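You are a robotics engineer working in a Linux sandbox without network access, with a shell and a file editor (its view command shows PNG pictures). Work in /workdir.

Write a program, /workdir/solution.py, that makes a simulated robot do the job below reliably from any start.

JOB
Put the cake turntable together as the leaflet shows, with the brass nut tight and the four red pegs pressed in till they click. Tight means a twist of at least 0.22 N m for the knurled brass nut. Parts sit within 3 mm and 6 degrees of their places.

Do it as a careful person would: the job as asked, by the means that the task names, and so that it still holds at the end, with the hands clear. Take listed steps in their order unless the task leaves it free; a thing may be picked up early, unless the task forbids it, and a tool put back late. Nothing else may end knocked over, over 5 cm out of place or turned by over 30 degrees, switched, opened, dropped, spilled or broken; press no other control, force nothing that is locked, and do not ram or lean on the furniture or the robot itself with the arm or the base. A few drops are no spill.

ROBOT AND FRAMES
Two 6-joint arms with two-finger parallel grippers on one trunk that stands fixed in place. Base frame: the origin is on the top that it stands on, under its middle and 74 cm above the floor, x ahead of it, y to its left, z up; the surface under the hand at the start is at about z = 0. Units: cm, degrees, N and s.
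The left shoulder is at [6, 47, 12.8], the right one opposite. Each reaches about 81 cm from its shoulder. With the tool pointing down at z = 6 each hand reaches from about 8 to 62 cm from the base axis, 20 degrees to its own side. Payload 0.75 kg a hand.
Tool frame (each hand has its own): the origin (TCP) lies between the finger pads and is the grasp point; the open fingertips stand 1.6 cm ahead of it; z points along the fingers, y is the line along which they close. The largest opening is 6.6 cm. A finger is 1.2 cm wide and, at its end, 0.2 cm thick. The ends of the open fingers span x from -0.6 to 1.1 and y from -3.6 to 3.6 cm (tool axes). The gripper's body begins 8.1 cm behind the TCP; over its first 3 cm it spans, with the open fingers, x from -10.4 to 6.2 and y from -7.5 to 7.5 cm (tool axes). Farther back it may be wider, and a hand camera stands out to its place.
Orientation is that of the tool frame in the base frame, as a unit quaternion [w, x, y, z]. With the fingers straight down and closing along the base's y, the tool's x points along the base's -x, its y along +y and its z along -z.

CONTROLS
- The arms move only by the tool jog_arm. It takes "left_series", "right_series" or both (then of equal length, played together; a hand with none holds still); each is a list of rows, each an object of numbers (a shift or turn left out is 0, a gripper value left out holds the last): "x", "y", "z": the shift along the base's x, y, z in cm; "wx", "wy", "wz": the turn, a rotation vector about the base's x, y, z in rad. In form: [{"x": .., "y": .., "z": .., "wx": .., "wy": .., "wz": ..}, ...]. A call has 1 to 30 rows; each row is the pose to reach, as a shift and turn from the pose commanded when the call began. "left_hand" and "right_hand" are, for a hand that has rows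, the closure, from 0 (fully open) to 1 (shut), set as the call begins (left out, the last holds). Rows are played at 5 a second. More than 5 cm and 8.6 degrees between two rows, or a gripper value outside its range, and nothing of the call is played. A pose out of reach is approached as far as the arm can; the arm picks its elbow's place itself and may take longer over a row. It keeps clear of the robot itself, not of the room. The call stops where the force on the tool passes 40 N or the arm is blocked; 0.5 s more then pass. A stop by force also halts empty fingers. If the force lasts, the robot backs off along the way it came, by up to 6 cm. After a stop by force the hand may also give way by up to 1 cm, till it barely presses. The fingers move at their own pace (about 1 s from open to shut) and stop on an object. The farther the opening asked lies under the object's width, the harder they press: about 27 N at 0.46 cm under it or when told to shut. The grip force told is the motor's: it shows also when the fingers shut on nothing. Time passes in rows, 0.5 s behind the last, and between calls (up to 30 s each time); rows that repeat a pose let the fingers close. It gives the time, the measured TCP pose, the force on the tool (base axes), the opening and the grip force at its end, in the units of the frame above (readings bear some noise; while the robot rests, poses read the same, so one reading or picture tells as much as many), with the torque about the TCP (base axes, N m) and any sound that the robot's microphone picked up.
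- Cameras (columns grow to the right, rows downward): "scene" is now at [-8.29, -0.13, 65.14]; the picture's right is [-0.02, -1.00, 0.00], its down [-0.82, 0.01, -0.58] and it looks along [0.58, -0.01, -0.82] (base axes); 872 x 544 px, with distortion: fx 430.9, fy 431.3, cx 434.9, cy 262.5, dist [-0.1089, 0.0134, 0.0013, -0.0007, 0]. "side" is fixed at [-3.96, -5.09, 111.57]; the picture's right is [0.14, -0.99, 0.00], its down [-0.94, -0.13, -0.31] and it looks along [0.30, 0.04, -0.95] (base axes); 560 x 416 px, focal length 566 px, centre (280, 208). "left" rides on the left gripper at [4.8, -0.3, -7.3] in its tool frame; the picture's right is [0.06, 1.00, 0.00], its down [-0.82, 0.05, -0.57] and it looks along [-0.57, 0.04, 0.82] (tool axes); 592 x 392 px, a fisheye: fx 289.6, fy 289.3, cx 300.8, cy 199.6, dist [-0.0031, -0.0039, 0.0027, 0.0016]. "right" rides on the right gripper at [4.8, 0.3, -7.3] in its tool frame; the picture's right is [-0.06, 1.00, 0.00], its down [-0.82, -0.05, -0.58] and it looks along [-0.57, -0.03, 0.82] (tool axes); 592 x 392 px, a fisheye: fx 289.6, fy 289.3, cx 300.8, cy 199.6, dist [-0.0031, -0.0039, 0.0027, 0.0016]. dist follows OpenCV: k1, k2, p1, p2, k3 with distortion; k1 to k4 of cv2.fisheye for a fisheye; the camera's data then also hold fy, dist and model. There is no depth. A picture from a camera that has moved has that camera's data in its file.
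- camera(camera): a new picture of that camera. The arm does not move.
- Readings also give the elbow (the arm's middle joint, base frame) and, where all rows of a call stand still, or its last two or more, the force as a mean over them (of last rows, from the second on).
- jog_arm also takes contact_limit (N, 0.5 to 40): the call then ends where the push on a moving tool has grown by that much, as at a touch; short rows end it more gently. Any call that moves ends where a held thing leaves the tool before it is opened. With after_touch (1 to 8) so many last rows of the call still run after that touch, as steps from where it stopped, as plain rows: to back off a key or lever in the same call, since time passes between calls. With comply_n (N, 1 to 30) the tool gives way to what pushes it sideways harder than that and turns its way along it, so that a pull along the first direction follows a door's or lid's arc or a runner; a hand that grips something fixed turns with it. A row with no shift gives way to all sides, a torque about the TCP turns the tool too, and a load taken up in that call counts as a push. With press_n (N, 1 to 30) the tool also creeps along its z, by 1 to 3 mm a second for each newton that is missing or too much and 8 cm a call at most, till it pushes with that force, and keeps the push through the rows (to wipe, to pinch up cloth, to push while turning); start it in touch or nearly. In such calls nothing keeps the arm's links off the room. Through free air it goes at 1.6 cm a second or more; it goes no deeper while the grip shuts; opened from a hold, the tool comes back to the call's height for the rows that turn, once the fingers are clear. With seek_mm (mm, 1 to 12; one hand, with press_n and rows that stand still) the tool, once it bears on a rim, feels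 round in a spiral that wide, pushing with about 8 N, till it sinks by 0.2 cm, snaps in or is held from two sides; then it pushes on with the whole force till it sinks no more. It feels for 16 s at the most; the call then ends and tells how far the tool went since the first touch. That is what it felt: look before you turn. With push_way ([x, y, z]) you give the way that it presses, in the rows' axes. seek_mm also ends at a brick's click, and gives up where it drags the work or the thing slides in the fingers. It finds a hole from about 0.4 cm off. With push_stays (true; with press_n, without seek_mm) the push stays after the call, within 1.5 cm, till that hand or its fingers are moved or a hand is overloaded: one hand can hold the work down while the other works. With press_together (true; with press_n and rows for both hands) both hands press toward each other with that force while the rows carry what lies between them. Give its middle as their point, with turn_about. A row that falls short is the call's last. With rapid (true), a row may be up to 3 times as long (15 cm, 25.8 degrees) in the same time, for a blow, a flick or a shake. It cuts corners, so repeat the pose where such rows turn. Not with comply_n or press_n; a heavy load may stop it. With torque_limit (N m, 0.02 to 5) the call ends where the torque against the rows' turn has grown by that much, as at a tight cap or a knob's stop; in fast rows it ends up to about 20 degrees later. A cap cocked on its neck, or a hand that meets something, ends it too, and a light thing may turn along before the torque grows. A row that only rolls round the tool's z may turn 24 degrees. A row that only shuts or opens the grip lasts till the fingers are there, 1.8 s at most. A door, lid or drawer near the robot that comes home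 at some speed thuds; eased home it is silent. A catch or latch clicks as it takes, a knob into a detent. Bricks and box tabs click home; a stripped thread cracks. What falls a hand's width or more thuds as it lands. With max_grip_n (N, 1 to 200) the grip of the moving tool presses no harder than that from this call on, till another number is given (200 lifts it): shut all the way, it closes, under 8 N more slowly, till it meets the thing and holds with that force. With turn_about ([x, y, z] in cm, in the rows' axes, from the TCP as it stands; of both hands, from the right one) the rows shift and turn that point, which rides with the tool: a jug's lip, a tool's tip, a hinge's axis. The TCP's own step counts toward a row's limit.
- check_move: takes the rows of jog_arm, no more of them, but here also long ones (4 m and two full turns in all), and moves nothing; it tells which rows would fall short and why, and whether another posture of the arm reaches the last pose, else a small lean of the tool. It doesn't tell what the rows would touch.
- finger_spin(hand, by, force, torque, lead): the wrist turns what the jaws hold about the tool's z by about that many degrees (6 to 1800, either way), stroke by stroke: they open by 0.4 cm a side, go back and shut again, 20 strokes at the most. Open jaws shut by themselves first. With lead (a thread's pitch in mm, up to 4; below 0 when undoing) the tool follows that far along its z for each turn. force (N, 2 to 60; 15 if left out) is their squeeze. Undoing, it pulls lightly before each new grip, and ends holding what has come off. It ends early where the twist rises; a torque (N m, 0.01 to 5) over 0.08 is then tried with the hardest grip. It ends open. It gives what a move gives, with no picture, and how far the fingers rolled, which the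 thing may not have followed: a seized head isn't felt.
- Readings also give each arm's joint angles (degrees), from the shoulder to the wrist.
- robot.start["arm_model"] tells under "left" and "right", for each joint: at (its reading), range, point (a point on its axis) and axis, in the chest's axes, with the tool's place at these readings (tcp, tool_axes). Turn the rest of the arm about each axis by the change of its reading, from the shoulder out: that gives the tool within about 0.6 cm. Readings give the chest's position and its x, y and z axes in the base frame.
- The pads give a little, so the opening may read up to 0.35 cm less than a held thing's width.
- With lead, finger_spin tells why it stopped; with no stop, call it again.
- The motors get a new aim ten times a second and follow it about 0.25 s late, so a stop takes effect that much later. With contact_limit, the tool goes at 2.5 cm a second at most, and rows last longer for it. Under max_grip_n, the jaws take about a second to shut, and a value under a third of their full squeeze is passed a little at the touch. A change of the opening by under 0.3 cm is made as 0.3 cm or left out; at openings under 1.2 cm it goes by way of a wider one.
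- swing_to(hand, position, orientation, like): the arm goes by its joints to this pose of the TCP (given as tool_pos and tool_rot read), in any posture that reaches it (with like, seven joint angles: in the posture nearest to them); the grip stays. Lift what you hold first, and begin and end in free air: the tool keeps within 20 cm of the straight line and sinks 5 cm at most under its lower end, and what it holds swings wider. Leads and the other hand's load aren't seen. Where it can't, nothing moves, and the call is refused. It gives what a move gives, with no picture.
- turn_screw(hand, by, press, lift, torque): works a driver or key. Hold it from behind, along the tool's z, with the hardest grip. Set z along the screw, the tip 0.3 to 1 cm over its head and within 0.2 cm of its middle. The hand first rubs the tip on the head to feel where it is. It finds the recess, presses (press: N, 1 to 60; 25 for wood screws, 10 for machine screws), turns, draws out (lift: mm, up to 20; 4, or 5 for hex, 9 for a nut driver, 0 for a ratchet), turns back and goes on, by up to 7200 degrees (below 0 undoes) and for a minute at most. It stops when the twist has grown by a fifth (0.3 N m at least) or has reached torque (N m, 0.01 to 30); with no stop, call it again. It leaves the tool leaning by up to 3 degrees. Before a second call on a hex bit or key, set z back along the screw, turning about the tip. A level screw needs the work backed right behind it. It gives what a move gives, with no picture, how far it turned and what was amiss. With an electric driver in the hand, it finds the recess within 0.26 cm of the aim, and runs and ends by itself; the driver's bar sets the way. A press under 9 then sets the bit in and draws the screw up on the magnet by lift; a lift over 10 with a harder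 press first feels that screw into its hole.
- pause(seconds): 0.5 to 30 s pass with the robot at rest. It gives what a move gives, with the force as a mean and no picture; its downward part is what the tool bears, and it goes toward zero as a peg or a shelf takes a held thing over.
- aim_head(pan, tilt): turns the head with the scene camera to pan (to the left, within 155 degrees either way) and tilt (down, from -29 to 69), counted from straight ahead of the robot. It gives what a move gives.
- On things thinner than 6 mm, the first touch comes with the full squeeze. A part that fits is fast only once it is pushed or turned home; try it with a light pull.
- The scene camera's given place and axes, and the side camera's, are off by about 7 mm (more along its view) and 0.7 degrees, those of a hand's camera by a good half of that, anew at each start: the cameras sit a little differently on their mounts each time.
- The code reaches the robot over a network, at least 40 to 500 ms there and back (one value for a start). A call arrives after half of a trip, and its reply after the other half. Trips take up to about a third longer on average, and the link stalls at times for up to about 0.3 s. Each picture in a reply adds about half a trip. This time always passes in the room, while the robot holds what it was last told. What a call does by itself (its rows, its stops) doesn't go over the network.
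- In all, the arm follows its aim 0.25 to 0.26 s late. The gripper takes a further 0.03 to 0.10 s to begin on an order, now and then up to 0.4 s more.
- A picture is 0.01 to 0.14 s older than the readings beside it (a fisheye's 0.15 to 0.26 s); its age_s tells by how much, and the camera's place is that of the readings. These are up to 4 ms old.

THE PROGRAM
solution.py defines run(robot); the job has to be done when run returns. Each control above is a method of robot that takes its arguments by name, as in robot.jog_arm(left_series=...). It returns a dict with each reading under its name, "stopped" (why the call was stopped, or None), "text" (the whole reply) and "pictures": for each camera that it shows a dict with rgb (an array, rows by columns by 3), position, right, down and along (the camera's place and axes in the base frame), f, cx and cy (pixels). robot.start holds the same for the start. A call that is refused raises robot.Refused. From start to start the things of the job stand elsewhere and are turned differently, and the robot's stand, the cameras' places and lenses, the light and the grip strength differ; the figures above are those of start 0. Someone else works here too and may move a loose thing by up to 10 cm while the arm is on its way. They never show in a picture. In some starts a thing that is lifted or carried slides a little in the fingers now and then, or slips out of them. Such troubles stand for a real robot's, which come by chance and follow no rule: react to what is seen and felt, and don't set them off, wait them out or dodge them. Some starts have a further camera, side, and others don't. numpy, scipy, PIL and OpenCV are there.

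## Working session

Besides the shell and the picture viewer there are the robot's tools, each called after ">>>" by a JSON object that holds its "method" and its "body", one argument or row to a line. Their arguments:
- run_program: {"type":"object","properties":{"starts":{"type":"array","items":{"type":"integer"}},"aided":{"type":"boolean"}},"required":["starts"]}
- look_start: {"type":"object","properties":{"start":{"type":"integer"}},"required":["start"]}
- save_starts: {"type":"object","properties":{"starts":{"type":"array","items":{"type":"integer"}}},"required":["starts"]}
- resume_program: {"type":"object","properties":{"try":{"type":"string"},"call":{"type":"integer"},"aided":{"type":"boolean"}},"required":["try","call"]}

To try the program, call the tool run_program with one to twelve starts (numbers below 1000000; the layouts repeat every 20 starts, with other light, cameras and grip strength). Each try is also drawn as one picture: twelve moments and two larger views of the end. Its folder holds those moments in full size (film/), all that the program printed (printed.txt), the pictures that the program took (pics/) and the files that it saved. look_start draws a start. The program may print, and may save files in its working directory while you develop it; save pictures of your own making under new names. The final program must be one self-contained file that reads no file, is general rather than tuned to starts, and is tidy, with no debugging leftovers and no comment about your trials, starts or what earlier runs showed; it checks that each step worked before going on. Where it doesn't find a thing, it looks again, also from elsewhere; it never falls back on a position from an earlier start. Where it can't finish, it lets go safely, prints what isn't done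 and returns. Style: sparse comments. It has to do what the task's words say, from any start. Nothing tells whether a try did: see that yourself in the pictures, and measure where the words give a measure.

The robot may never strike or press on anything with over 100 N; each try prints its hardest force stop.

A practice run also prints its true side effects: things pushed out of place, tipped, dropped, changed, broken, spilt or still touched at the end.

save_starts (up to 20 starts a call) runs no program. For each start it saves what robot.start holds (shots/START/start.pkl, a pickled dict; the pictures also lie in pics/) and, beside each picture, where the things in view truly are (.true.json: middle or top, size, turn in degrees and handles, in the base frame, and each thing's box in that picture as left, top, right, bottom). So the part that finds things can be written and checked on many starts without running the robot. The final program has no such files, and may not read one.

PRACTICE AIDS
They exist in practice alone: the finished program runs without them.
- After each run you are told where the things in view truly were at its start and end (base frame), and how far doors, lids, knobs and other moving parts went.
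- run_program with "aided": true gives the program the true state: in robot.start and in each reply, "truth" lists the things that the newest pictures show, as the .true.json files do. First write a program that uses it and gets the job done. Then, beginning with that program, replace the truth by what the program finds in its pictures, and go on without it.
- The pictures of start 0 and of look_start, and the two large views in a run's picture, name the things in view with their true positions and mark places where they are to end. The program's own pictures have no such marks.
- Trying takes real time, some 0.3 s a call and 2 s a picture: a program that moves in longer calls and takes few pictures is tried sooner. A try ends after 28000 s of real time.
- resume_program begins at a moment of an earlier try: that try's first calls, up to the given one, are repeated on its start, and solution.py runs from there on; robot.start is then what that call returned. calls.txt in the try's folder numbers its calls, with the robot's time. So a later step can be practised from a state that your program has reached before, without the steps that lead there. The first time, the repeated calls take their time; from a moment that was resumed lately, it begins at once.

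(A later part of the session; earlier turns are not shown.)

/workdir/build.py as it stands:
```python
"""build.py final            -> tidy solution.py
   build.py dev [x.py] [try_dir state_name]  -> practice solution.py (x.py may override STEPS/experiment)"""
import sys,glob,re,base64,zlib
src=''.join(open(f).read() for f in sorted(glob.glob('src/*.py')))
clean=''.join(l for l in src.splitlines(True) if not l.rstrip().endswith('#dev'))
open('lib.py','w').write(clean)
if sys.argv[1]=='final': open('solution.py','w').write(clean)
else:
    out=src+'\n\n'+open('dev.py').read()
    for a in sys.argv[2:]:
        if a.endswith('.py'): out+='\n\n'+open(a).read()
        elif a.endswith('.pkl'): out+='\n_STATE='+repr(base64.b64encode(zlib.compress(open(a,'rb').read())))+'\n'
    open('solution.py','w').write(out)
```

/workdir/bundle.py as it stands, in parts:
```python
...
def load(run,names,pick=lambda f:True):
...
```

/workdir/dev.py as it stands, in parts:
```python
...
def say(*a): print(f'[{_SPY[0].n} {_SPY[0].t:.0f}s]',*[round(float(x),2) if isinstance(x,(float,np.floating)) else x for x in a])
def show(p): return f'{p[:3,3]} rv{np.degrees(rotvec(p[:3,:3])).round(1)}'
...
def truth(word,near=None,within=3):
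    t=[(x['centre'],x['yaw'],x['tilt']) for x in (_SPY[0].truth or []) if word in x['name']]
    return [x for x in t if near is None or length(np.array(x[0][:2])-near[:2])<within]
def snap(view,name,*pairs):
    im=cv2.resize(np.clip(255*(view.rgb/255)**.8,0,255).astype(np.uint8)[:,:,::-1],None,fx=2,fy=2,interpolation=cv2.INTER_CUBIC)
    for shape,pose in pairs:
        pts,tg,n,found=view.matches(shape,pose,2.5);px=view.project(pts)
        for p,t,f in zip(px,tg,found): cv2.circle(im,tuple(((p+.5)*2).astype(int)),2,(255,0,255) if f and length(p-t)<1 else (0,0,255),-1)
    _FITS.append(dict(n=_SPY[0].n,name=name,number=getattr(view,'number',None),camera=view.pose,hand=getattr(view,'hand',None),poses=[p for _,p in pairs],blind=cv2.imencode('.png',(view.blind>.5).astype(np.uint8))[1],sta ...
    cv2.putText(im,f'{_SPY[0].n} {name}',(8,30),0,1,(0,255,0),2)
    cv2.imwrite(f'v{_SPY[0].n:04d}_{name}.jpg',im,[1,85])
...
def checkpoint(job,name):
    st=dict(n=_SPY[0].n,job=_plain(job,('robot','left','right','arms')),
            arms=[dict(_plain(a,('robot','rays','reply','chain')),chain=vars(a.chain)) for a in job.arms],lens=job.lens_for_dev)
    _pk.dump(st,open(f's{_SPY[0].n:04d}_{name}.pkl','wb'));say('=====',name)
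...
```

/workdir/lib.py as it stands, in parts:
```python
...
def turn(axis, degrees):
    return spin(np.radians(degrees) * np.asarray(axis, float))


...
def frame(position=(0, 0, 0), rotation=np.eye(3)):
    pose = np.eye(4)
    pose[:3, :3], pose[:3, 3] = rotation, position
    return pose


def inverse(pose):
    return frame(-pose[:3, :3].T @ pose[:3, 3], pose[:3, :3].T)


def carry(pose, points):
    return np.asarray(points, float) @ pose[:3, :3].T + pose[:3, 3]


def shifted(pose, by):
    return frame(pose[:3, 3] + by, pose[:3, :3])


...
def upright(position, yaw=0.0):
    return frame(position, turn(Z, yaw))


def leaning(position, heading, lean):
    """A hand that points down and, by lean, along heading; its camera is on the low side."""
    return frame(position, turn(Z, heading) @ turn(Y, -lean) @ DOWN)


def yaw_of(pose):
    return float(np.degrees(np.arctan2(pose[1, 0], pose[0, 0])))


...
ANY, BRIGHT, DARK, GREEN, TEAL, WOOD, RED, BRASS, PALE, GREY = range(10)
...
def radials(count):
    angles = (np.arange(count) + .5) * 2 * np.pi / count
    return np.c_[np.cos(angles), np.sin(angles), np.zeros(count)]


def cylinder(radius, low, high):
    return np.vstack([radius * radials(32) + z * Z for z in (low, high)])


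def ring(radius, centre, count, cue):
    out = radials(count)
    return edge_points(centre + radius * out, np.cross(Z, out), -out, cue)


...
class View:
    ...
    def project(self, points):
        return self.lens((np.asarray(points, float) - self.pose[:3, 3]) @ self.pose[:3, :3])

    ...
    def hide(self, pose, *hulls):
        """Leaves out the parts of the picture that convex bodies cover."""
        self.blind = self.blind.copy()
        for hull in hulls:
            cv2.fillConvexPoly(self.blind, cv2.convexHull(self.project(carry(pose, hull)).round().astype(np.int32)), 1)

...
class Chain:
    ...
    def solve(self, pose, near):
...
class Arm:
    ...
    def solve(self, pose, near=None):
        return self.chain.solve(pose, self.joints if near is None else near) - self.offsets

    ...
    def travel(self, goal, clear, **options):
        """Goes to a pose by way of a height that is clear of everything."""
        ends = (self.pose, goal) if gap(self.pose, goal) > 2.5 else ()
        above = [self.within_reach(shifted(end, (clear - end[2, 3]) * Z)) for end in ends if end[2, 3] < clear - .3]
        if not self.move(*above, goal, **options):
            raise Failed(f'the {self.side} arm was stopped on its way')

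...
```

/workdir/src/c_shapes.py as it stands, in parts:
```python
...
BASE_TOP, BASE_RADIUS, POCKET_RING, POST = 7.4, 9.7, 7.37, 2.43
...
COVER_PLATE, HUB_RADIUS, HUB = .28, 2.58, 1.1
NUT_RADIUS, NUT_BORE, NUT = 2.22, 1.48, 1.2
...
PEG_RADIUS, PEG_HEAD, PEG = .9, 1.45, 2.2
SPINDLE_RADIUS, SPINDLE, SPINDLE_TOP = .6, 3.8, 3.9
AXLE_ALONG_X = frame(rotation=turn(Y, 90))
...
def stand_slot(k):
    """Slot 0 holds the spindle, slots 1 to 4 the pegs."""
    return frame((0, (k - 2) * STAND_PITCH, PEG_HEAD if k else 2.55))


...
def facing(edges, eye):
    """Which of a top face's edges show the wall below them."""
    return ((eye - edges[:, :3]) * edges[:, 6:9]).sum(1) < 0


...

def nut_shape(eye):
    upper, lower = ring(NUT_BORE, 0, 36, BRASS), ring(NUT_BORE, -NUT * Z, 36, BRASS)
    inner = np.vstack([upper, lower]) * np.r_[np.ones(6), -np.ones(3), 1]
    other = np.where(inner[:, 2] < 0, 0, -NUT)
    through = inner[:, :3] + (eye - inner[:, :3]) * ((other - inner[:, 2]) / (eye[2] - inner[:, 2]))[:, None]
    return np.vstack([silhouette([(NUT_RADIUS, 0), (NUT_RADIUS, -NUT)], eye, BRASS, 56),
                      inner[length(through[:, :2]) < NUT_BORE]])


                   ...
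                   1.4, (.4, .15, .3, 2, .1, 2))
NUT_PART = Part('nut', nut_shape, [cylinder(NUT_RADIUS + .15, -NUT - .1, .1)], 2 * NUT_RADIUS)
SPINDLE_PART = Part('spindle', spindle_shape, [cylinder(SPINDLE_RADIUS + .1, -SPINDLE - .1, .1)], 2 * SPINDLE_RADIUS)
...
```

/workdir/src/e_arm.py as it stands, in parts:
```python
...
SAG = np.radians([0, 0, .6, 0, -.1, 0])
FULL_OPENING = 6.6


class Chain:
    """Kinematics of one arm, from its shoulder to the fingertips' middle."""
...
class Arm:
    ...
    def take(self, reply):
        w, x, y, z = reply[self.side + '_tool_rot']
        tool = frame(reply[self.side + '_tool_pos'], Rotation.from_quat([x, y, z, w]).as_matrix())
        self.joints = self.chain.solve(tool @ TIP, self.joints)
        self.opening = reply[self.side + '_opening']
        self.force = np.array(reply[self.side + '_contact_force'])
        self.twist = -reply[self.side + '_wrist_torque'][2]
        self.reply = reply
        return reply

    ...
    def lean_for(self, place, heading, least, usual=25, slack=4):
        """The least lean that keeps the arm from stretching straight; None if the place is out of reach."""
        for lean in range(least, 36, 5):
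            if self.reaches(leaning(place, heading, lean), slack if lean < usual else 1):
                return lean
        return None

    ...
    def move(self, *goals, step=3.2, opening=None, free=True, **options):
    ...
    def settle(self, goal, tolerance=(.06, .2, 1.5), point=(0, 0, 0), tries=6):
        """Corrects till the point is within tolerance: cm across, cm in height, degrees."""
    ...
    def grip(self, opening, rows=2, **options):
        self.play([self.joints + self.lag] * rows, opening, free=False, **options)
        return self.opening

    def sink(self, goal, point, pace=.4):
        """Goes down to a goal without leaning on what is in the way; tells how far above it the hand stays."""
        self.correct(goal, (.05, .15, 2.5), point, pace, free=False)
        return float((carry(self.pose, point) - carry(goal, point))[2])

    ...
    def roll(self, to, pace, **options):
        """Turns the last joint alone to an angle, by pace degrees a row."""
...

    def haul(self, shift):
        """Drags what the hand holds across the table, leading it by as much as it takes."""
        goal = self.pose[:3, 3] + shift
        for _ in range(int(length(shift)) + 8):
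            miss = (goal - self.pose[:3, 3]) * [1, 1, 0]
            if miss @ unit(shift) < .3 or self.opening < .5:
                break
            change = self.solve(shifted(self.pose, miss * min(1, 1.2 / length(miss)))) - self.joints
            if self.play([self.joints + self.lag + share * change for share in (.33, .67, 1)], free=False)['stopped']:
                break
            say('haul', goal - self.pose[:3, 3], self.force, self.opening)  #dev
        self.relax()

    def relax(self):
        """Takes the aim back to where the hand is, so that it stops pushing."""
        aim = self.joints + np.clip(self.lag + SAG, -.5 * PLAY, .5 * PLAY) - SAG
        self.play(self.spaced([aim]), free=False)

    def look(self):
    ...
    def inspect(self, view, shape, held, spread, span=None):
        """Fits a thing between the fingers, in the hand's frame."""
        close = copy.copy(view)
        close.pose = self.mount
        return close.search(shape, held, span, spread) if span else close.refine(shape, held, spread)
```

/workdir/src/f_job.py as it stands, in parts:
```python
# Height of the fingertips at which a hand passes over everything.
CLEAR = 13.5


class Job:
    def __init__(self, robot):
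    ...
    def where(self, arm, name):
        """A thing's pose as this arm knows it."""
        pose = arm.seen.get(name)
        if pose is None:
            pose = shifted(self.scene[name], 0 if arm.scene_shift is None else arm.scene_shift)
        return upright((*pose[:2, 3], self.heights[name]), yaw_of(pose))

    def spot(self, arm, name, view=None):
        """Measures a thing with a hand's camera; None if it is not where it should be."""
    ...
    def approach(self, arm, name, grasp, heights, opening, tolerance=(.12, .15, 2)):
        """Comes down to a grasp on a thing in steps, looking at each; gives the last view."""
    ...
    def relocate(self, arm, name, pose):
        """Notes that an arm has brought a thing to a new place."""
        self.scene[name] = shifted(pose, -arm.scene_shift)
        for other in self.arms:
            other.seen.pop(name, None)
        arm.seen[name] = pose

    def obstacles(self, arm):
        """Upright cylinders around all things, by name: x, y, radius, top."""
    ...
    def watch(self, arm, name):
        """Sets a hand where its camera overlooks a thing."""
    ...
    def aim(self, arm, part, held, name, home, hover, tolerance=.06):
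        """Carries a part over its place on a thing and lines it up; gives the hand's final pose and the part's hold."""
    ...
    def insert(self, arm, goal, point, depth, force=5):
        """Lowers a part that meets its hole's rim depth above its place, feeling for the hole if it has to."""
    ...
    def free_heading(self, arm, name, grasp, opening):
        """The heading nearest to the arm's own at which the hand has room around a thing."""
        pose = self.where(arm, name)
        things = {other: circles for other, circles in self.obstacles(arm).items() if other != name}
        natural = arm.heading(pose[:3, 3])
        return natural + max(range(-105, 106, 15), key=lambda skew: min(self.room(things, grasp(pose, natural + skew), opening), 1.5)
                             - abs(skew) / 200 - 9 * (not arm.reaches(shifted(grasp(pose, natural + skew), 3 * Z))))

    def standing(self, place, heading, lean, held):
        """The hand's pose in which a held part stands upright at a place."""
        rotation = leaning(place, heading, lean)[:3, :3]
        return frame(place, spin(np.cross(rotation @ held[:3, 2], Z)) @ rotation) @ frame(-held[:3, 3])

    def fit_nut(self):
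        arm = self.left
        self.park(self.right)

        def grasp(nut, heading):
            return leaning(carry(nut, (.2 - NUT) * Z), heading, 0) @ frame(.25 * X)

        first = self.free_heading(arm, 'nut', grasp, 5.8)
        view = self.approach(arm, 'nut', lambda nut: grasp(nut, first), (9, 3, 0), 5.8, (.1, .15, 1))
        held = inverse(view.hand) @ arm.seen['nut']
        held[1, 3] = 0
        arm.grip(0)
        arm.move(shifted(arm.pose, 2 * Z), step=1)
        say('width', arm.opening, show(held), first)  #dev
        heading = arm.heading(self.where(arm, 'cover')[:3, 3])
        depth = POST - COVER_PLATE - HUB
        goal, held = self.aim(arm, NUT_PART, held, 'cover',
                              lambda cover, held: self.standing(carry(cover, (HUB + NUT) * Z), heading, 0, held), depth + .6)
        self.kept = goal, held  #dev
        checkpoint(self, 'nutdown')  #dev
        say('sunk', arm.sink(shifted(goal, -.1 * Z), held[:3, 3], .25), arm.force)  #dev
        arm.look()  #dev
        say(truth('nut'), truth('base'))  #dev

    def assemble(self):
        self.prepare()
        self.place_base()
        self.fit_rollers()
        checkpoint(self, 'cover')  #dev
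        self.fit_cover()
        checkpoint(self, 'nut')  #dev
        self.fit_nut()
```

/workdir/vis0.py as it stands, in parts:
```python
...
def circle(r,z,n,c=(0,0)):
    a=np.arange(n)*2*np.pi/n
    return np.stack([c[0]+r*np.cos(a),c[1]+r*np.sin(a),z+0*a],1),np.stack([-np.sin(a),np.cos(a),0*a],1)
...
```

```bash
cd /workdir && python3 - <<'E'
p='src/e_arm.py';s=open(p).read()
s=s.replace("self.twist = -reply[self.side + '_wrist_torque'][2]","self.twist = reply[self.side + '_wrist_torque'][2]")
s=s.replace('''    def haul(self, shift):''','''    def tighten(self, twist):
        """Winds the last joint up in small steps till it bears a twist; False if the thing keeps turning."""
        for _ in range(8):
            if self.twist > twist:
                break
            self.roll(np.degrees(self.joints + self.lag)[5] + np.clip((twist + .04 - self.twist) / WRIST_SPRING, .4, 5), 1.5)
            say('tighten', np.degrees(self.joints[5]), self.twist)  #dev
        self.lag[5] = np.radians(self.twist / WRIST_SPRING)
        return self.twist > twist

    def haul(self, shift):''')
s=s.replace("FULL_OPENING = 6.6\n","FULL_OPENING = 6.6\n# N m for each degree that the last joint lags behind its aim.\nWRIST_SPRING = .175\n")
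open(p,'w').write(s)

p='src/c_shapes.py';s=open(p).read()
s=s.replace('''def nut_shape(eye):''','''def nut_face(eye):
    outer = ring(NUT_RADIUS, 0, 56, BRASS)
    return np.vstack([outer[~facing(outer, eye)], ring(NUT_BORE, 0, 36, ANY)])


def nut_shape(eye):''')
s=s.replace("[cylinder(NUT_RADIUS + .15, -NUT - .1, .1)], 2 * NUT_RADIUS)","[cylinder(NUT_RADIUS + .15, -NUT - .1, .1)], 2 * NUT_RADIUS, (.4, .15, .3, .5, .8, .5))")
open(p,'w').write(s)

p='src/f_job.py';s=open(p).read()
a=s.index("        self.kept = goal, held  #dev");b=s.index("    def assemble(self):")
s=s[:a]+'''        self.kept = goal, held  #dev
        checkpoint(self, 'nutdown')  #dev
        say('sunk', arm.sink(shifted(goal, -.1 * Z), held[:3, 3], .25), arm.force)  #dev
        self.screw_nut(arm, arm.pose @ held)

    def nut_on_post(self, arm, guess):
        """The nut's pose, and how far it is above its seat."""
        view = arm.look()
        fit = arm.inspect(view, nut_face, inverse(view.hand) @ upright(guess[:3, 3]), (.6, .6, .6, .5, .5, .1), (1, 1, .6))
        snap(view, 'nuttop', (nut_face, view.hand @ fit.pose))  #dev
        view.hide(view.hand @ fit.pose, cylinder(HUB_RADIUS + .1, -POST - .5, .2))
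        cover = self.spot(arm, 'cover', view)
        nut = view.hand @ fit.pose
        say('nut', (nut - cover)[:3, 3], fit.seen, fit.share, truth('nut'), truth('base'))  #dev
        return nut, nut[2, 3] - cover[2, 3] - HUB - NUT

    def screw_nut(self, arm, nut):
        high = 1.0
        for _ in range(10):
            tight = not arm.roll(160, 10 if high > .33 else 3, torque_limit=.15) and arm.tighten(TIGHT)
            say('stroke', np.degrees(arm.joints[5]), arm.opening, arm.twist, arm.force)  #dev
            arm.grip(FULL_OPENING)
            if tight:
                break
            arm.roll(-160, 20)
            nut, high = self.nut_on_post(arm, nut)
            tips = carry(nut, -min(1.0, high + NUT - .35) * Z)
            arm.settle(leaning(tips, yaw_of(arm.pose) + 180, 0) @ frame(.27 * X), (.08, .12, 1.2), tries=4)
            arm.grip(0)
        nut, high = self.nut_on_post(arm, nut)
        arm.move(shifted(arm.pose, 4 * Z), step=1.5)
        self.done.append('nut')
        self.relocate(arm, 'cover', arm.seen['cover'])

    def pick_upright(self, arm, part, slot, lean, depth):
        """Takes the spindle or a peg from the stand, with the fingertips a depth below its top."""
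        opening = part.width + 1.5

        def grasp(stand, heading):
            return leaning(carry(stand @ stand_slot(slot), -depth * Z), heading, lean) @ frame(-.1 * X)

        self.in_stand.discard(slot)
        heading = self.free_heading(arm, None, lambda stand, heading: grasp(stand, heading), opening)
        self.in_stand.add(slot)
        view = self.approach(arm, 'stand', lambda stand: grasp(stand, heading), (7, 2.5, 0), opening)
        seat = upright((arm.seen['stand'] @ stand_slot(slot))[:3, 3])
        held = inverse(view.hand) @ seat
        held[1, 3] = 0
        arm.grip(0)
        arm.move(shifted(arm.pose, 3 * Z), step=.8)
        say('width', arm.opening, show(held), heading)  #dev
        self.in_stand.discard(slot)
        return held

    def fit_spindle(self):
        arm = self.left
        centre = self.where(arm, 'cover')[:3, 3]
        heading = arm.heading(centre)
        lean = arm.lean_for(centre + 7 * Z, heading, 15)
        held = self.pick_upright(arm, SPINDLE_PART, 0, lean, .9)
        depth = SPINDLE - SPINDLE_TOP + POST
        goal, held = self.aim(arm, SPINDLE_PART, held, 'cover',
                              lambda cover, held: self.standing(carry(cover, (SPINDLE_TOP - COVER_PLATE) * Z), heading, lean, held),
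                              depth + .6, .04)
        self.kept = goal, held  #dev
        checkpoint(self, 'spindledown')  #dev
        self.insert(arm, goal, carry(held, -SPINDLE * Z), depth)
        arm.relax()
        arm.grip(3)
        arm.move(shifted(arm.pose, 3 * Z), step=1.5)
        self.done.append('spindle')
        self.spot(arm, 'cover')
        say(truth('spindle'), truth('base'))  #dev

'''+s[b:]
s=s.replace("        self.fit_nut()\n","        self.fit_nut()\n        checkpoint(self, 'spindle')  #dev\n        self.fit_spindle()\n        checkpoint(self, 'platter')  #dev\n")
s=s.replace("CLEAR = 13.5\n","CLEAR = 13.5\n# The twist read at the wrist when the nut counts as tight, in N m; the wrist's friction is part of it.\nTIGHT = .38\n")
s=s.replace('''        pose = self.where(arm, name)
        things = {other: circles for other, circles in self.obstacles(arm).items() if other != name}
        natural''','''        pose = self.where(arm, name or 'stand')
        things = {other: circles for other, circles in self.obstacles(arm).items() if other != name}
        natural''')
s=s.replace("lambda cover, held: self.standing(carry(cover, (HUB + NUT) * Z), heading, 0, held), depth + .6)","lambda cover, held: leaning(carry(cover, (HUB + NUT) * Z), heading, 0) @ frame(-held[:3, 3]), depth + .6)")
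open(p,'w').write(s)
E
cat > x2.py <<'E'
def experiment(job):
    arm=job.left
    goal,held=job.kept
    say('sunk', arm.sink(shifted(goal, -.1 * Z), held[:3, 3], .25), arm.force)
    job.screw_nut(arm, arm.pose @ held)
    checkpoint(job,'spindle')
    job.fit_spindle()
    checkpoint(job,'platter')
E
python3 build.py dev x2.py runs/011_start5/s0251_nutdown.pkl
```

```text
(no output)
```

>>> {"method": "resume_program", "body": {
  "try": "011_start5",
  "call": 251,
  "aided": true
}}

```text
start 5: the program ran to its end; ended at 545 s after 58 calls; force stops 0; side effects: none; picture: runs/014_start5/film.png
truly, at the start (base frame, cm): turntable base middle [42.2, 3.0, 5.7], turned -90.0 degrees; roller middle [25.0, -4.0, 3.5], turned 0.0 degrees; roller middle [25.0, -8.7, 3.5], turned 0.0 degrees; roller middle [25.0, -13.4, 3.5], turned 0.0 degrees; roller middle [25.0, -18.1, 3.5], turned 0.0 degrees; roller middle [25.0, -22.8, 3.5], turned 0.0 degrees; roller middle [25.0, -27.5, 3.5], turned 0.0 degrees; roller middle [25.0, -32.2, 3.5], turned 0.0 degrees; roller middle [25.0, -36.9, 3.5], turned 0.0 degrees; roller cover middle [42.4, -27.0, 2.1], turned -80.0 degrees; steel spindle middle [24.2, 17.8, 3.7], turned -90.0 degrees; turntable platter middle [41.4, 33.0, 2.7], turned -90.0 degrees; knurled brass nut middle [25.4, 8.5, 2.0], turned -90.0 degrees; stop peg middle [24.2, 36.2, 3.4], turned -90.0 degrees; stop peg middle [24.2, 31.6, 3.4], turned -90.0 degrees; stop peg middle [24.2, 27.0, 3.4], turned -90.0 degrees
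truly, at the end (base frame, cm): turntable base middle [38.1, 5.9, 5.7], turned -92.0 degrees; roller middle [45.3, 5.6, 7.1], turned -2.0 degrees; roller middle [43.4, 10.8, 7.1], turned 43.0 degrees; roller middle [38.4, 13.2, 7.1], turned 88.0 degrees; roller middle [33.1, 11.1, 7.1], turned -47.0 degrees; roller middle [43.0, 0.5, 7.1], turned -47.0 degrees; roller middle [30.8, 6.1, 7.1], turned -2.0 degrees; roller middle [37.9, -1.4, 7.1], turned -92.0 degrees; roller middle [32.8, 1.0, 7.1], turned 43.0 degrees; roller cover middle [38.0, 5.8, 8.1], turned -47.0 degrees; steel spindle middle [38.1, 5.9, 9.3], turned -95.0 degrees; turntable platter middle [41.4, 33.0, 2.7], turned -90.0 degrees; knurled brass nut middle [38.1, 5.9, 9.4], turned -132.0 degrees; stop peg middle [24.2, 36.2, 3.4], turned -90.0 degrees; stop peg middle [24.2, 31.6, 3.4], turned -90.0 degrees; stop peg middle [24.2, 27.0, 3.4], turned -90.0 degrees
[([40.2, 5.9, 5.7], -79.0, 0)]
[262 453s] stroke 158.84 4.31 0.06 [ 4.9 -9.   7.5]
[265 458s] left cover [39.87  6.04  7.64] rv[-0.3 -0.   7.9] 125 0.74 [ 0.   0.2 -0.3  1.1  0.1 -0.5]
[265 458s] nut [0.01 0.17 2.7 ] 69 0.72 [([39.6, 5.8, 9.7], 150.0, 0)] [([39.6, 5.8, 5.7], -83.0, 0)]
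[272 476s] stroke 159.09 4.31 0.06 [ 1.  -5.8  0.8]
[275 482s] left cover [39.1   6.15  7.62] rv[-0.2  0.4  3.2] 120 0.63 [ 0.   0.2 -0.3  1.2  0.1 -0.5]
[275 482s] nut [-0.11 -0.    2.66] 66 0.77 [([38.7, 5.8, 9.6], -175.0, 0)] [([38.7, 5.8, 5.7], -89.0, 0)]
   # 280 jog_arm stopped in row 3 (left hand): the torque grew by the amount asked; the commanded pose is now the measured one ['stopped in row 3 (left hand): the torque grew by the amount asked; the commanded pose is now the measured one']
[281 500s] tighten 150.9 0.15
[282 501s] tighten 151.17 0.32
[283 502s] tighten 151.34 0.43
[283 502s] stroke 151.34 4.31 0.43 [-5.4  4.8  0.1]
[285 504s] left cover [38.35  6.15  7.68] rv[-0.1 -0.3  0.3] 114 0.78 [ 0.   0.2 -0.3  1.2  0.2 -0.4]
[285 504s] nut [-0.07  0.13  2.33] 72 0.72 [([38.1, 5.9, 9.4], -132.0, 0)] [([38.1, 5.9, 5.7], -92.0, 0)]
[286 507s] ===== spindle
[289 514s] left stand [24.11 27.22  3.05] rv[ 0.  -0.1  0.8] 78 0.99 [ 0.   0.2 -0.3  0.9  0.2 -0.6]
[290 517s] miss [ 0.05 -0.14  0.15 -0.01 -0.21  0.01]
[291 517s] left stand [24.2  27.21  3.02] rv[-0.1 -0.   0.3] 120 0.93 [ 0.   0.2 -0.3  0.9  0.4 -0.6]
[292 519s] miss [ 0.04 -0.   -0.03  0.09 -0.09  0.04]
[293 519s] left stand [24.19 27.13  3.08] rv[0.1 0.1 0.7] 126 0.97 [ 0.   0.2 -0.3  0.9  0.3 -0.6]
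[295 524s] width 1.08 [-0.25  0.   -0.87] rv[ -65.6 -152.5    9. ] -46.45
[297 527s] held [-0.34  0.   -0.9 ] rv[ -65.6 -152.7    9.2] 49 0.88
[297 527s] left cover [38.46  6.13  7.69] rv[ 0.   0.1 -1.8] 183 0.68 [ 0.   0.3 -0.4  1.2  0.  -0.5]
[297 527s] to go [-0.27  0.06 -3.96]
[298 530s] settled [ 0.   -0.02 -3.15]
[299 530s] held [-0.25  0.01 -1.01] rv[ -65.9 -153.3    8.8] 49 0.78
[299 530s] left cover [38.54  6.13  7.69] rv[-0.   0.2 -2.1] 178 0.71 [ 0.   0.3 -0.5  1.3 -0.  -0.4]
[299 530s] to go [ 0.19 -0.08 -3.25]
[303 536s] settled [-0.01  0.   -2.93]
[303 536s] ===== spindledown
[304 538s] insert 2.33 1.64 [-0.02  0.03 -1.64] [  9.8 -12.1   1.3]
[305 540s] inserted [-0.05  0.13 -0.17] [  9.5 -11.9   2.8]
[309 545s] left cover [38.6   5.99  7.71] rv[ 0.2  0.2 -2. ] 212 0.72 [ 0.   0.4 -0.6  1.3 -0.2 -0.4]
[309 545s] [([38.1, 5.9, 9.3], -95.0, 0)] [([38.1, 5.9, 5.7], -92.0, 0)]
[309 545s] ===== platter
```

```bash
cd /workdir && python3 - <<'E'
p='src/f_job.py';s=open(p).read()
s=s.replace('''            arm.grip(0)
        nut, high = self.nut_on_post(arm, nut)
''','''            arm.grip(0)
            arm.sink(shifted(arm.pose, -.4 * Z), np.zeros(3))
        nut, high = self.nut_on_post(arm, nut)
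''')
open(p,'w').write(s)
p='src/c_shapes.py';s=open(p).read()
s=s.replace("SPINDLE_TOP = .6, 3.8, 3.9","SPINDLE_TOP = .6, 3.8, 3.8")
open(p,'w').write(s)
E
cat > x2.py <<'E'
def experiment(job):
    arm=job.left
    goal,held=job.kept
    say('sunk', arm.sink(shifted(goal, -.1 * Z), held[:3, 3], .25), arm.force)
    job.screw_nut(arm, arm.pose @ held)
    checkpoint(job,'spindle')
    job.fit_spindle()
    checkpoint(job,'platter')
    job.watch(arm,'platter')
    p=arm.seen['platter']
    for h,lean,back,z in((-60,45,20,6),(-75,70,20,4)):
        g=leaning(p[:3,3]+turn(Z,h)@(-back,0,z),h,lean)
        say(np.degrees(arm.solve(g)))
        arm.travel(g,CLEAR)
        job.spot(arm,'platter')
    job.robot.camera(camera='scene')
    job.robot.camera(camera='right')
E
python3 build.py dev x2.py runs/011_start5/s0251_nutdown.pkl
```

```text
(no output)
```

>>> {"method": "resume_program", "body": {
  "try": "011_start5",
  "call": 251,
  "aided": true
}}

```text
start 5: the program ran to its end; ended at 578 s after 72 calls; force stops 0; side effects: none; picture: runs/015_start5/film.png
truly, at the start (base frame, cm): turntable base middle [42.2, 3.0, 5.7], turned -90.0 degrees; roller middle [25.0, -4.0, 3.5], turned 0.0 degrees; roller middle [25.0, -8.7, 3.5], turned 0.0 degrees; roller middle [25.0, -13.4, 3.5], turned 0.0 degrees; roller middle [25.0, -18.1, 3.5], turned 0.0 degrees; roller middle [25.0, -22.8, 3.5], turned 0.0 degrees; roller middle [25.0, -27.5, 3.5], turned 0.0 degrees; roller middle [25.0, -32.2, 3.5], turned 0.0 degrees; roller middle [25.0, -36.9, 3.5], turned 0.0 degrees; roller cover middle [42.4, -27.0, 2.1], turned -80.0 degrees; steel spindle middle [24.2, 17.8, 3.7], turned -90.0 degrees; turntable platter middle [41.4, 33.0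, 2.7], turned -90.0 degrees; knurled brass nut middle [25.4, 8.5, 2.0], turned -90.0 degrees; stop peg middle [24.2, 36.2, 3.4], turned -90.0 degrees; stop peg middle [24.2, 31.6, 3.4], turned -90.0 degrees; stop peg middle [24.2, 27.0, 3.4], turned -90.0 degrees
truly, at the end (base frame, cm): turntable base middle [40.0, 6.0, 5.7], turned -81.0 degrees; roller middle [47.1, 7.1, 7.1], turned 9.0 degrees; roller middle [44.2, 11.9, 7.1], turned 55.0 degrees; roller middle [38.8, 13.3, 7.1], turned 100.0 degrees; roller middle [34.1, 10.2, 7.1], turned -36.0 degrees; roller middle [45.9, 1.7, 7.1], turned -36.0 degrees; roller middle [32.8, 4.8, 7.1], turned 10.0 degrees; roller middle [41.2, -1.2, 7.1], turned -81.0 degrees; roller middle [35.7, 0.1, 7.1], turned 54.0 degrees; roller cover middle [39.9, 5.9, 8.1], turned -35.0 degrees; steel spindle middle [40.0, 6.0, 9.3], turned -94.0 degrees; turntable platter middle [41.4, 33.0, 2.7], turned -90.0 degrees; knurled brass nut middle [40.0, 6.0, 9.4], turned -116.0 degrees; stop peg middle [24.2, 36.2, 3.4], turned -90.0 degrees; stop peg middle [24.2, 31.6, 3.4], turned -90.0 degrees; stop peg middle [24.2, 27.0, 3.4], turned -90.0 degrees
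[276 484s] nut [0.13 0.07 2.53] 73 0.75 [([40.2, 5.9, 9.6], -172.0, 0)] [([40.2, 5.9, 5.7], -80.0, 0)]
   # 284 jog_arm stopped in row 11 (left hand): the torque grew by the amount asked; the commanded pose is now the measured one ['stopped in row 11 (left hand): the torque grew by the amount asked; the commanded pose is now the measured one']
[285 518s] tighten 136.41 0.34
[286 520s] tighten 136.64 0.34
[287 521s] tighten 136.98 0.34
[288 522s] tighten 137.56 0.39
[288 522s] stroke 137.56 4.31 0.39 [ 1.4 -1.6  0.7]
[290 523s] left cover [40.    6.32  7.63] rv[ 0.  -0.3 10.2] 109 0.81 [ 0.   0.1 -0.1  0.9  0.4 -0.4]
[290 523s] nut [0.13 0.08 2.5 ] 74 0.68 [([40.0, 6.0, 9.4], -116.0, 0)] [([40.0, 6.0, 5.7], -81.0, 0)]
[291 526s] ===== spindle
[294 534s] left stand [24.01 27.32  3.05] rv[ 0.  -0.   0.7] 73 0.96 [ 0.   0.1 -0.1  0.8  0.3 -0.6]
[295 536s] miss [ 0.06 -0.25 -0.06  0.01 -0.13 -0.23]
[296 536s] left stand [24.11 27.27  3.01] rv[-0.   0.   0.4] 120 0.93 [ 0.   0.  -0.2  0.8  0.5 -0.5]
[297 539s] miss [ 0.03 -0.03 -0.05  0.14 -0.06 -0.06]
[298 539s] left stand [24.12 27.2   3.1 ] rv[0.1 0.1 0.6] 127 0.96 [ 0.   0.  -0.2  0.8  0.2 -0.5]
[300 543s] width 1.08 [-0.28  0.   -0.84] rv[ -65.3 -152.5    9. ] -46.45
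[302 546s] held [-0.35  0.   -0.79] rv[ -65.1 -151.8    9.2] 50 0.92
[302 546s] left cover [40.3   6.35  7.69] rv[-0.   0.2  9.3] 182 0.71 [ 0.   0.2 -0.3  1.3  0.1 -0.4]
[302 546s] to go [ 0.11  0.11 -4.01]
[304 550s] settled [-0.   -0.03 -3.07]
[305 550s] held [-0.43 -0.   -0.68] rv[ -64.7 -150.9    9.7] 50 0.88
[305 550s] left cover [40.21  6.22  7.69] rv[ 0.2 -0.1  9.6] 186 0.78 [ 0.   0.2 -0.3  1.1  0.  -0.5]
[305 550s] to go [-0.08 -0.03 -3.01]
[309 556s] settled [-0.   -0.04 -3.1 ]
[309 556s] ===== spindledown
[310 558s] insert 2.43 1.97 [-0.16  0.1  -1.97] [  9.4 -11.4   2.1]
[311 560s] inserted [-0.23  0.18 -0.69] [  9. -10.   6.]
[315 565s] left cover [40.24  6.2   7.72] rv[0.1 0.  9.6] 221 0.76 [ 0.   0.2 -0.3  1.1 -0.  -0.5]
[315 565s] [([40.0, 6.0, 9.3], -94.0, 0)] [([40.0, 6.0, 5.7], -81.0, 0)]
[315 565s] ===== platter
[317 569s] left platter [41.75 33.4   4.01] rv[0.1 0.1 0.7] 171 0.91 [ 0.  -0.  -0.3  1.  -0.3 -0.6]
[317 569s] [ 42.36   1.19 125.58 -47.41  72.94 125.24]
[319 573s] left platter [41.44 33.39  3.97] rv[ 0.1 -0.   0.3] 165 0.88 [ 0.  -0.1 -0.3  0.4  0.4 -0.5]
[319 573s] [ 44.75  32.41 107.76 -55.14  91.89 146.36]
[321 576s] left platter [41.43 33.34  3.99] rv[-0.  -0.   3.5] 186 0.68 [ 0.  -0.3 -0.2  0.4  0.5 -0.5]
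```

```bash
cd /workdir && ls runs/015_start5/pics | tail -8; python3 - <<'E'
import cv2,glob,numpy as np
fs=sorted(glob.glob('runs/015_start5/pics/*.png'))[-4:]
ims=[cv2.imread(f) for f in fs]
ims=[cv2.resize(i,(888,588),interpolation=cv2.INTER_CUBIC) for i in ims]
cv2.imwrite('m1.png',np.vstack([np.hstack(ims[:2]),np.hstack(ims[2:])]))
E
```

```text
369_left.json
369_left.png
371_left.json
371_left.png
372_scene.json
372_scene.png
373_right.json
373_right.png
```

View /workdir/m1.png

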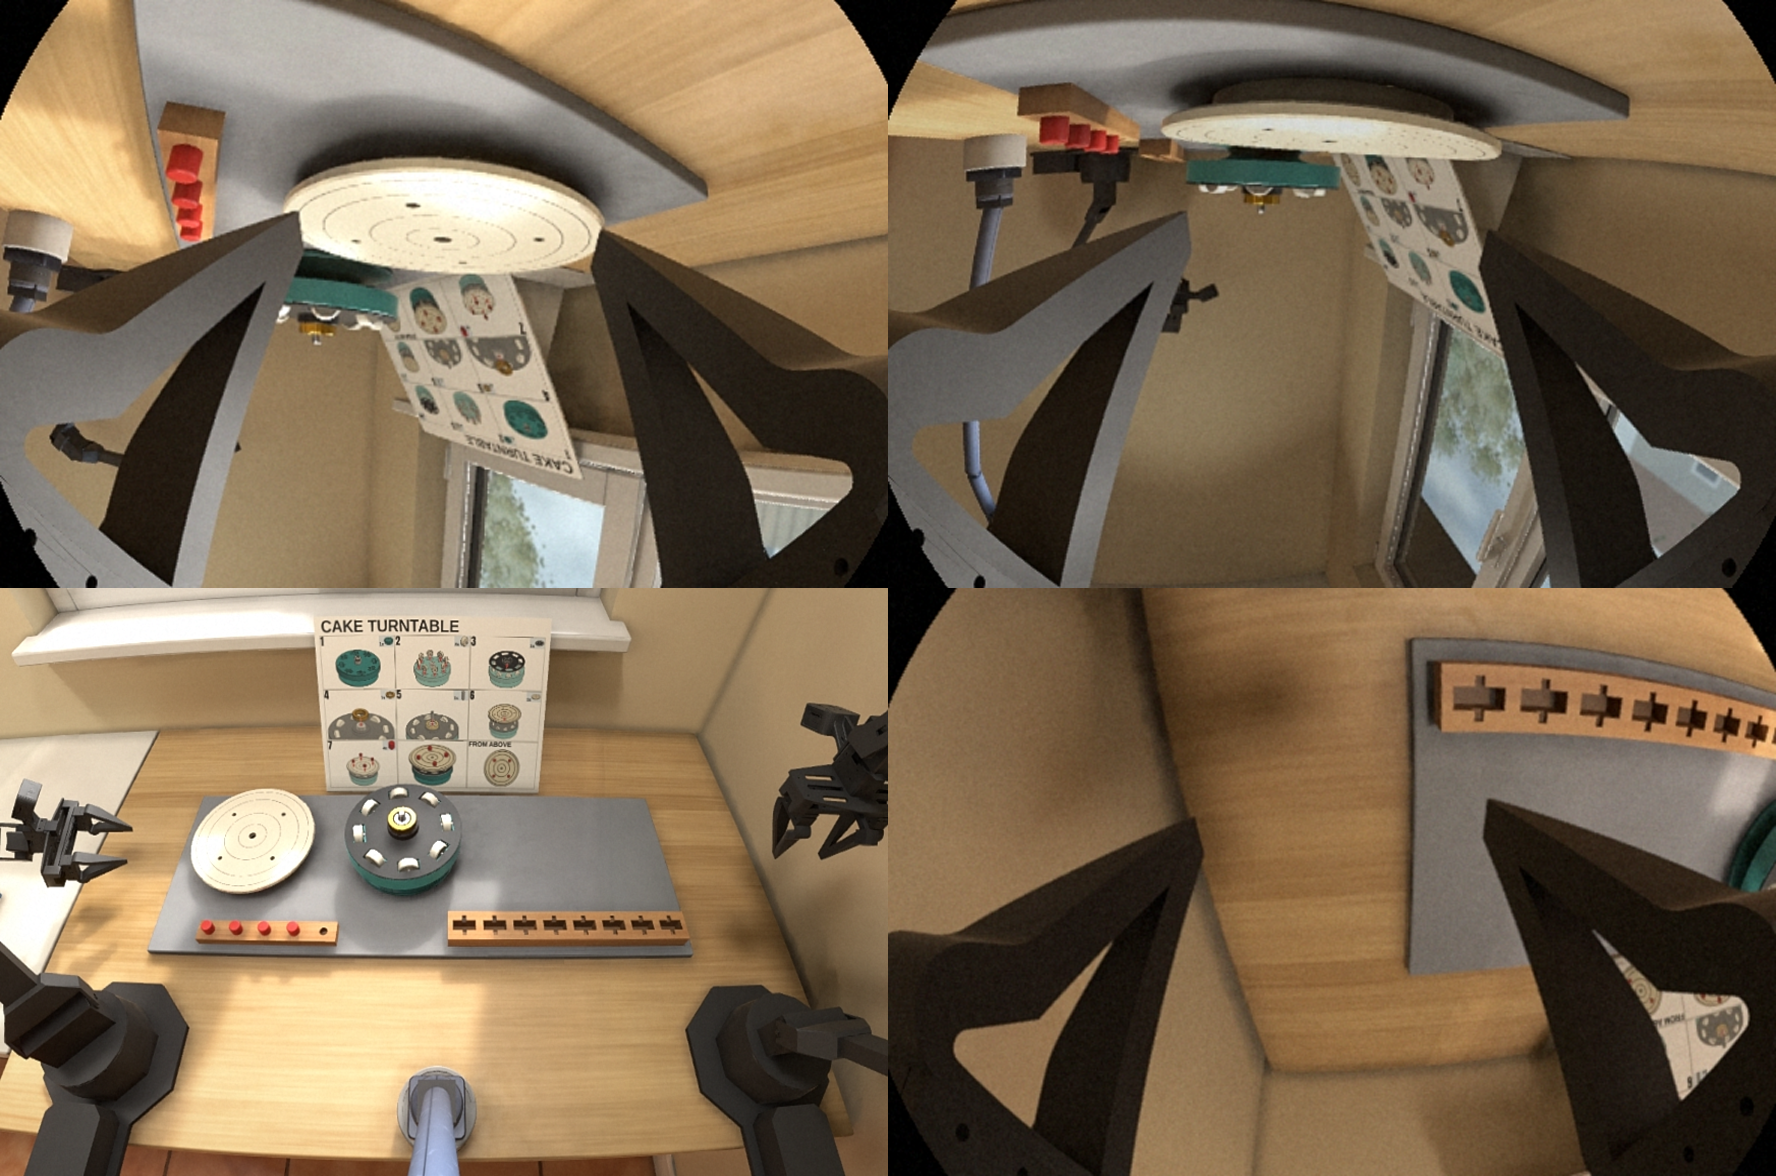

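```bash
cd /workdir && cat bundle.py | head -40; python3 - <<'E'
import pickle,json,cv2,numpy as np
from lib import *
F=pickle.load(open('runs/015_start5/fits.pkl','rb'))
f=F[-1];print(f['n'],f['name'])
j=json.load(open('runs/015_start5/pics/371_left.json'));j['rgb']=cv2.imread('runs/015_start5/pics/371_left.png')[:,:,::-1]
print({k:v for k,v in j.items() if k!='rgb'})
E
```

```text
import pickle,glob,json,sys,re
import lib
from lib import *
np.set_printoptions(precision=3,suppress=True,linewidth=200)
def load(run,names,pick=lambda f:True):
    pics=[p for p in sorted(glob.glob(run+'/pics/*.png'),key=lambda p:int(re.search(r'/(\d+)_[a-z]+\.png',p)[1])) if '/000_' not in p]
    out=[]
    for f in pickle.load(open(run+'/fits.pkl','rb')):
        if f['name'] in names and f['number'] and pick(f):
            p=pics[f['number']-1];d=json.load(open(p[:-3]+'json'));d['rgb']=cv2.imread(p)[:,:,::-1]
            v=View(d);v.pose=f['camera'];v.hand=f['hand'];v.blind=cv2.imdecode(f['blind'],0).astype(np.float32);v.file=p
            out.append((v,f['poses'][0] if f['poses'] else None,f))
    return out
def bundle(items,make,p0,spread=(1,1,1,2,2,2),reaches=(4,3,2.5,2,2),prior=.3):
    """make(params,f)->shape"""
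    names=list(p0);p=np.array([p0[k] for k in names],float);poses=[it[1] for it in items];start=p.copy()
    stiff=np.diag(1/(np.array(spread)*np.r_[1,1,1,np.radians([1,1,1])])**2)
    for reach in reaches:
        A=np.eye(len(p))/prior**2;b=A@(p-start);back=[];ok=[]
        for i,(v,pose0,f) in enumerate(items):
            pose=poses[i];sh=make(dict(zip(names,p)),f);eye=carry(inverse(pose),v.pose[:3,3]);E=sh(eye)
            keep=v.visible(carry(pose,E[:,:3]))
            if keep.sum()<8: continue
            D=[make(dict(zip(names,p+1e-5*e)),f)(eye) for e in np.eye(len(p))]
            if any(len(d)!=len(E) for d in D): continue
            pts,tg,n,found=v.matches(sh,pose,reach);m=((v.project(pts)-tg)*n).sum(1)
            pull=np.stack([((v.project(pts+1e-3*a)-tg)*n).sum(1)-m for a in np.eye(3)],1)/1e-3
            Jx=np.hstack([pull,np.cross(pts-pose[:3,3],pull)])
            Jp=np.stack([(((d[:,:3]-E[:,:3])[keep]@pose[:3,:3].T)*pull).sum(1)/1e-5 for d in D],1)
            w=found/(1+(m/(.4*reach))**2)**2;H=np.linalg.inv((Jx.T*w)@Jx+stiff);gx=(Jx.T*w)@m+stiff@difference(pose,pose0);C=(Jx.T*w)@Jp
            A+=(Jp.T*w)@Jp-C.T@H@C;b+=(Jp.T*w)@m-C.T@H@gx;back.append((i,H,gx,C));ok.append(np.mean(found&(abs(m)<1)))
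        d=-np.linalg.solve(A,b);p+=d
        for i,H,gx,C in back: poses[i]=nudged(poses[i],-H@(gx+C@d))
    print(len(back),'views share',np.mean(ok).round(2),{k:f'{x:.3f}±{s:.3f}' for k,x,s in zip(names,p,np.sqrt(np.diag(np.linalg.inv(A))))})
    return poses
def consts(shape):
    def make(p,f):
        def sh(eye):
            old={k:getattr(lib,k) for k in p if hasattr(lib,k)}
            for k in old: setattr(lib,k,p[k])
321 platter
{'position': [33.71, 62.07, 6.64], 'right': [0.9547, 0.2917, -0.0597], 'down': [-0.0217, 0.268, 0.9632], 'along': [0.2969, -0.9183, 0.2622], 'f': 289.6, 'cx': 300.8, 'cy': 199.6, 'fy': 289.3, 'dist': [-0.0031, -0.0039, 0.0027, 0.0016], 'model': 'fisheye', 'age_s': 0.16}
```

```bash
cd /workdir && cat > b2.py <<'E'
import pickle,json,cv2,numpy as np
from lib import *
np.set_printoptions(precision=2,suppress=True)
F=pickle.load(open('runs/015_start5/fits.pkl','rb'))
f=F[-1]
j=json.load(open('runs/015_start5/pics/371_left.json'));j['rgb']=cv2.imread('runs/015_start5/pics/371_left.png')[:,:,::-1]
v=View(j);v.pose=f['camera'];P=f['poses'][0]
im=cv2.imread('runs/015_start5/pics/371_left.png');im=(255*(im/255)**.6).astype(np.uint8)
S=5;im=cv2.resize(im[20:140,170:430],None,fx=S,fy=S,interpolation=cv2.INTER_CUBIC)
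a=im.copy()
for r,z,c in((11,0,(0,0,255)),(11,-.9,(255,0,0)),(8.3,-2.6,(0,255,0))):
    for p in v.project(carry(P,r*radials(90)+z*Z)): cv2.circle(a,tuple(((p+.5-(170,20))*S).astype(int)),2,c,-1)
cv2.imwrite('m1.png',np.vstack([im,a])[::-1,::-1])
E
python3 b2.py
```

```text
(no output)
```

View /workdir/m1.png

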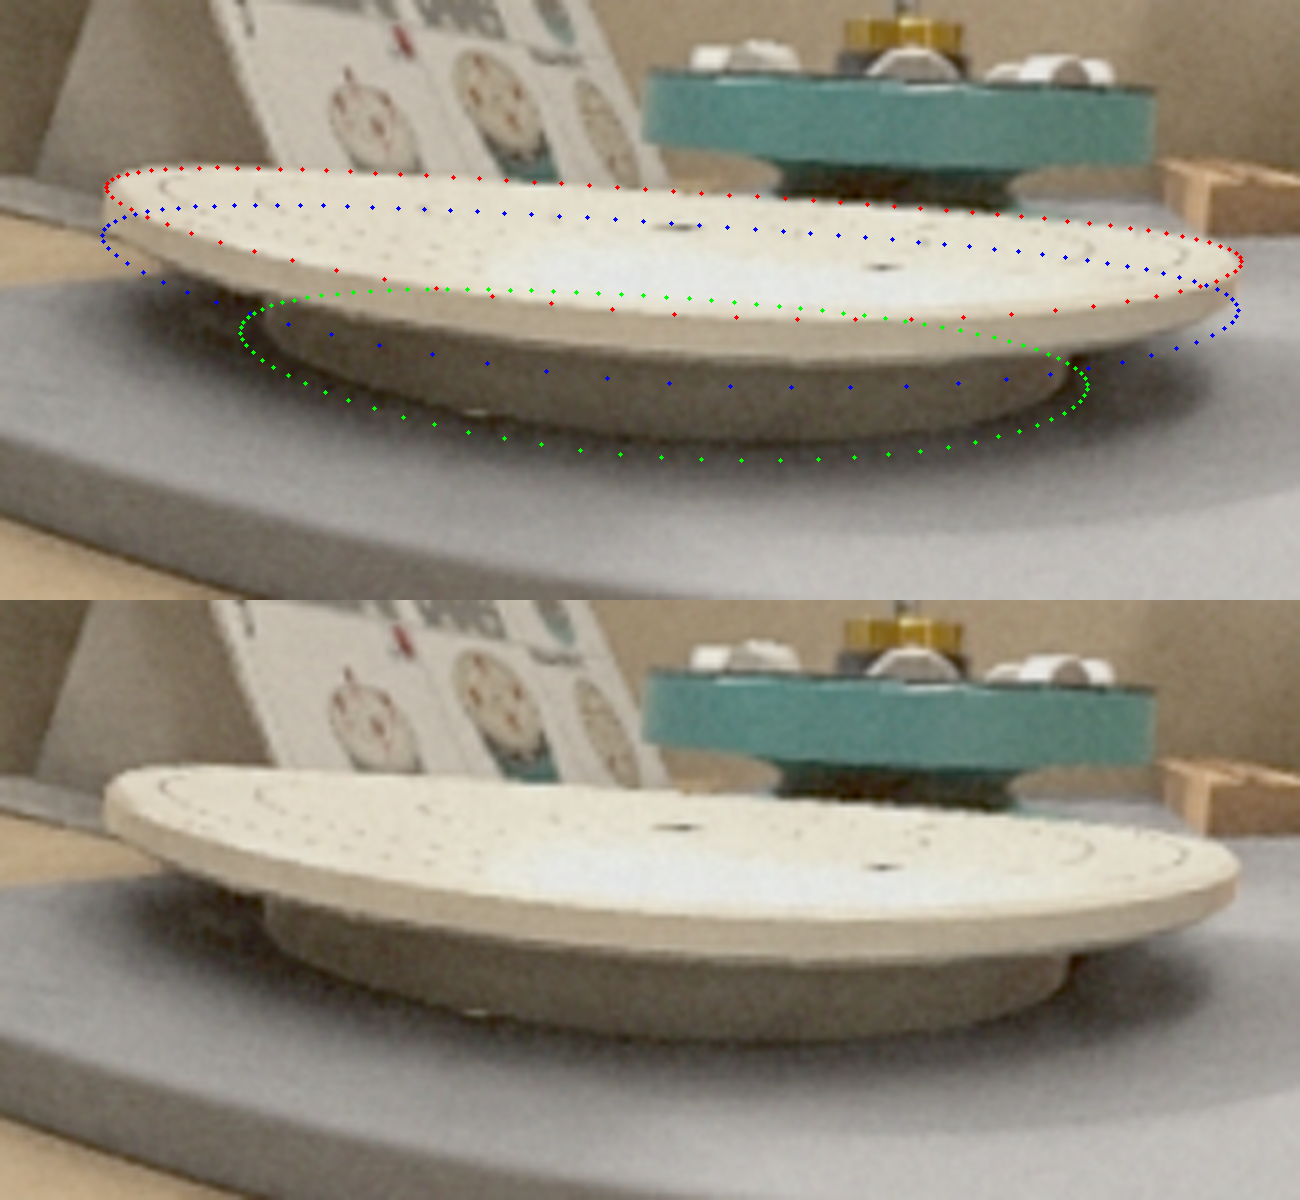

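```bash
cd /workdir && cat > b3.py <<'E'
import pickle,json,cv2,numpy as np
from lib import *
def crop(f,box,S):
    im=cv2.imread(f);im=(255*(im/255)**.6).astype(np.uint8)
    return cv2.resize(im[box[1]:box[3],box[0]:box[2]],None,fx=S,fy=S,interpolation=cv2.INTER_CUBIC)
a=crop('runs/015_start5/pics/372_scene.png',(0,150,160,310),5)
b=crop('start0/pics/000_scene.png',(500,40,660,200),5)
cv2.imwrite('m1.png',np.hstack([a,b]))
E
python3 b3.py; ls runs/015_start5/film
```

```text
00_422s.png
01_445s.png
02_445s.png
03_470s.png
04_500s.png
05_500s.png
06_532s.png
07_532s.png
08_560s.png
09_577s.png
10_577s.png
11_578s.png
```

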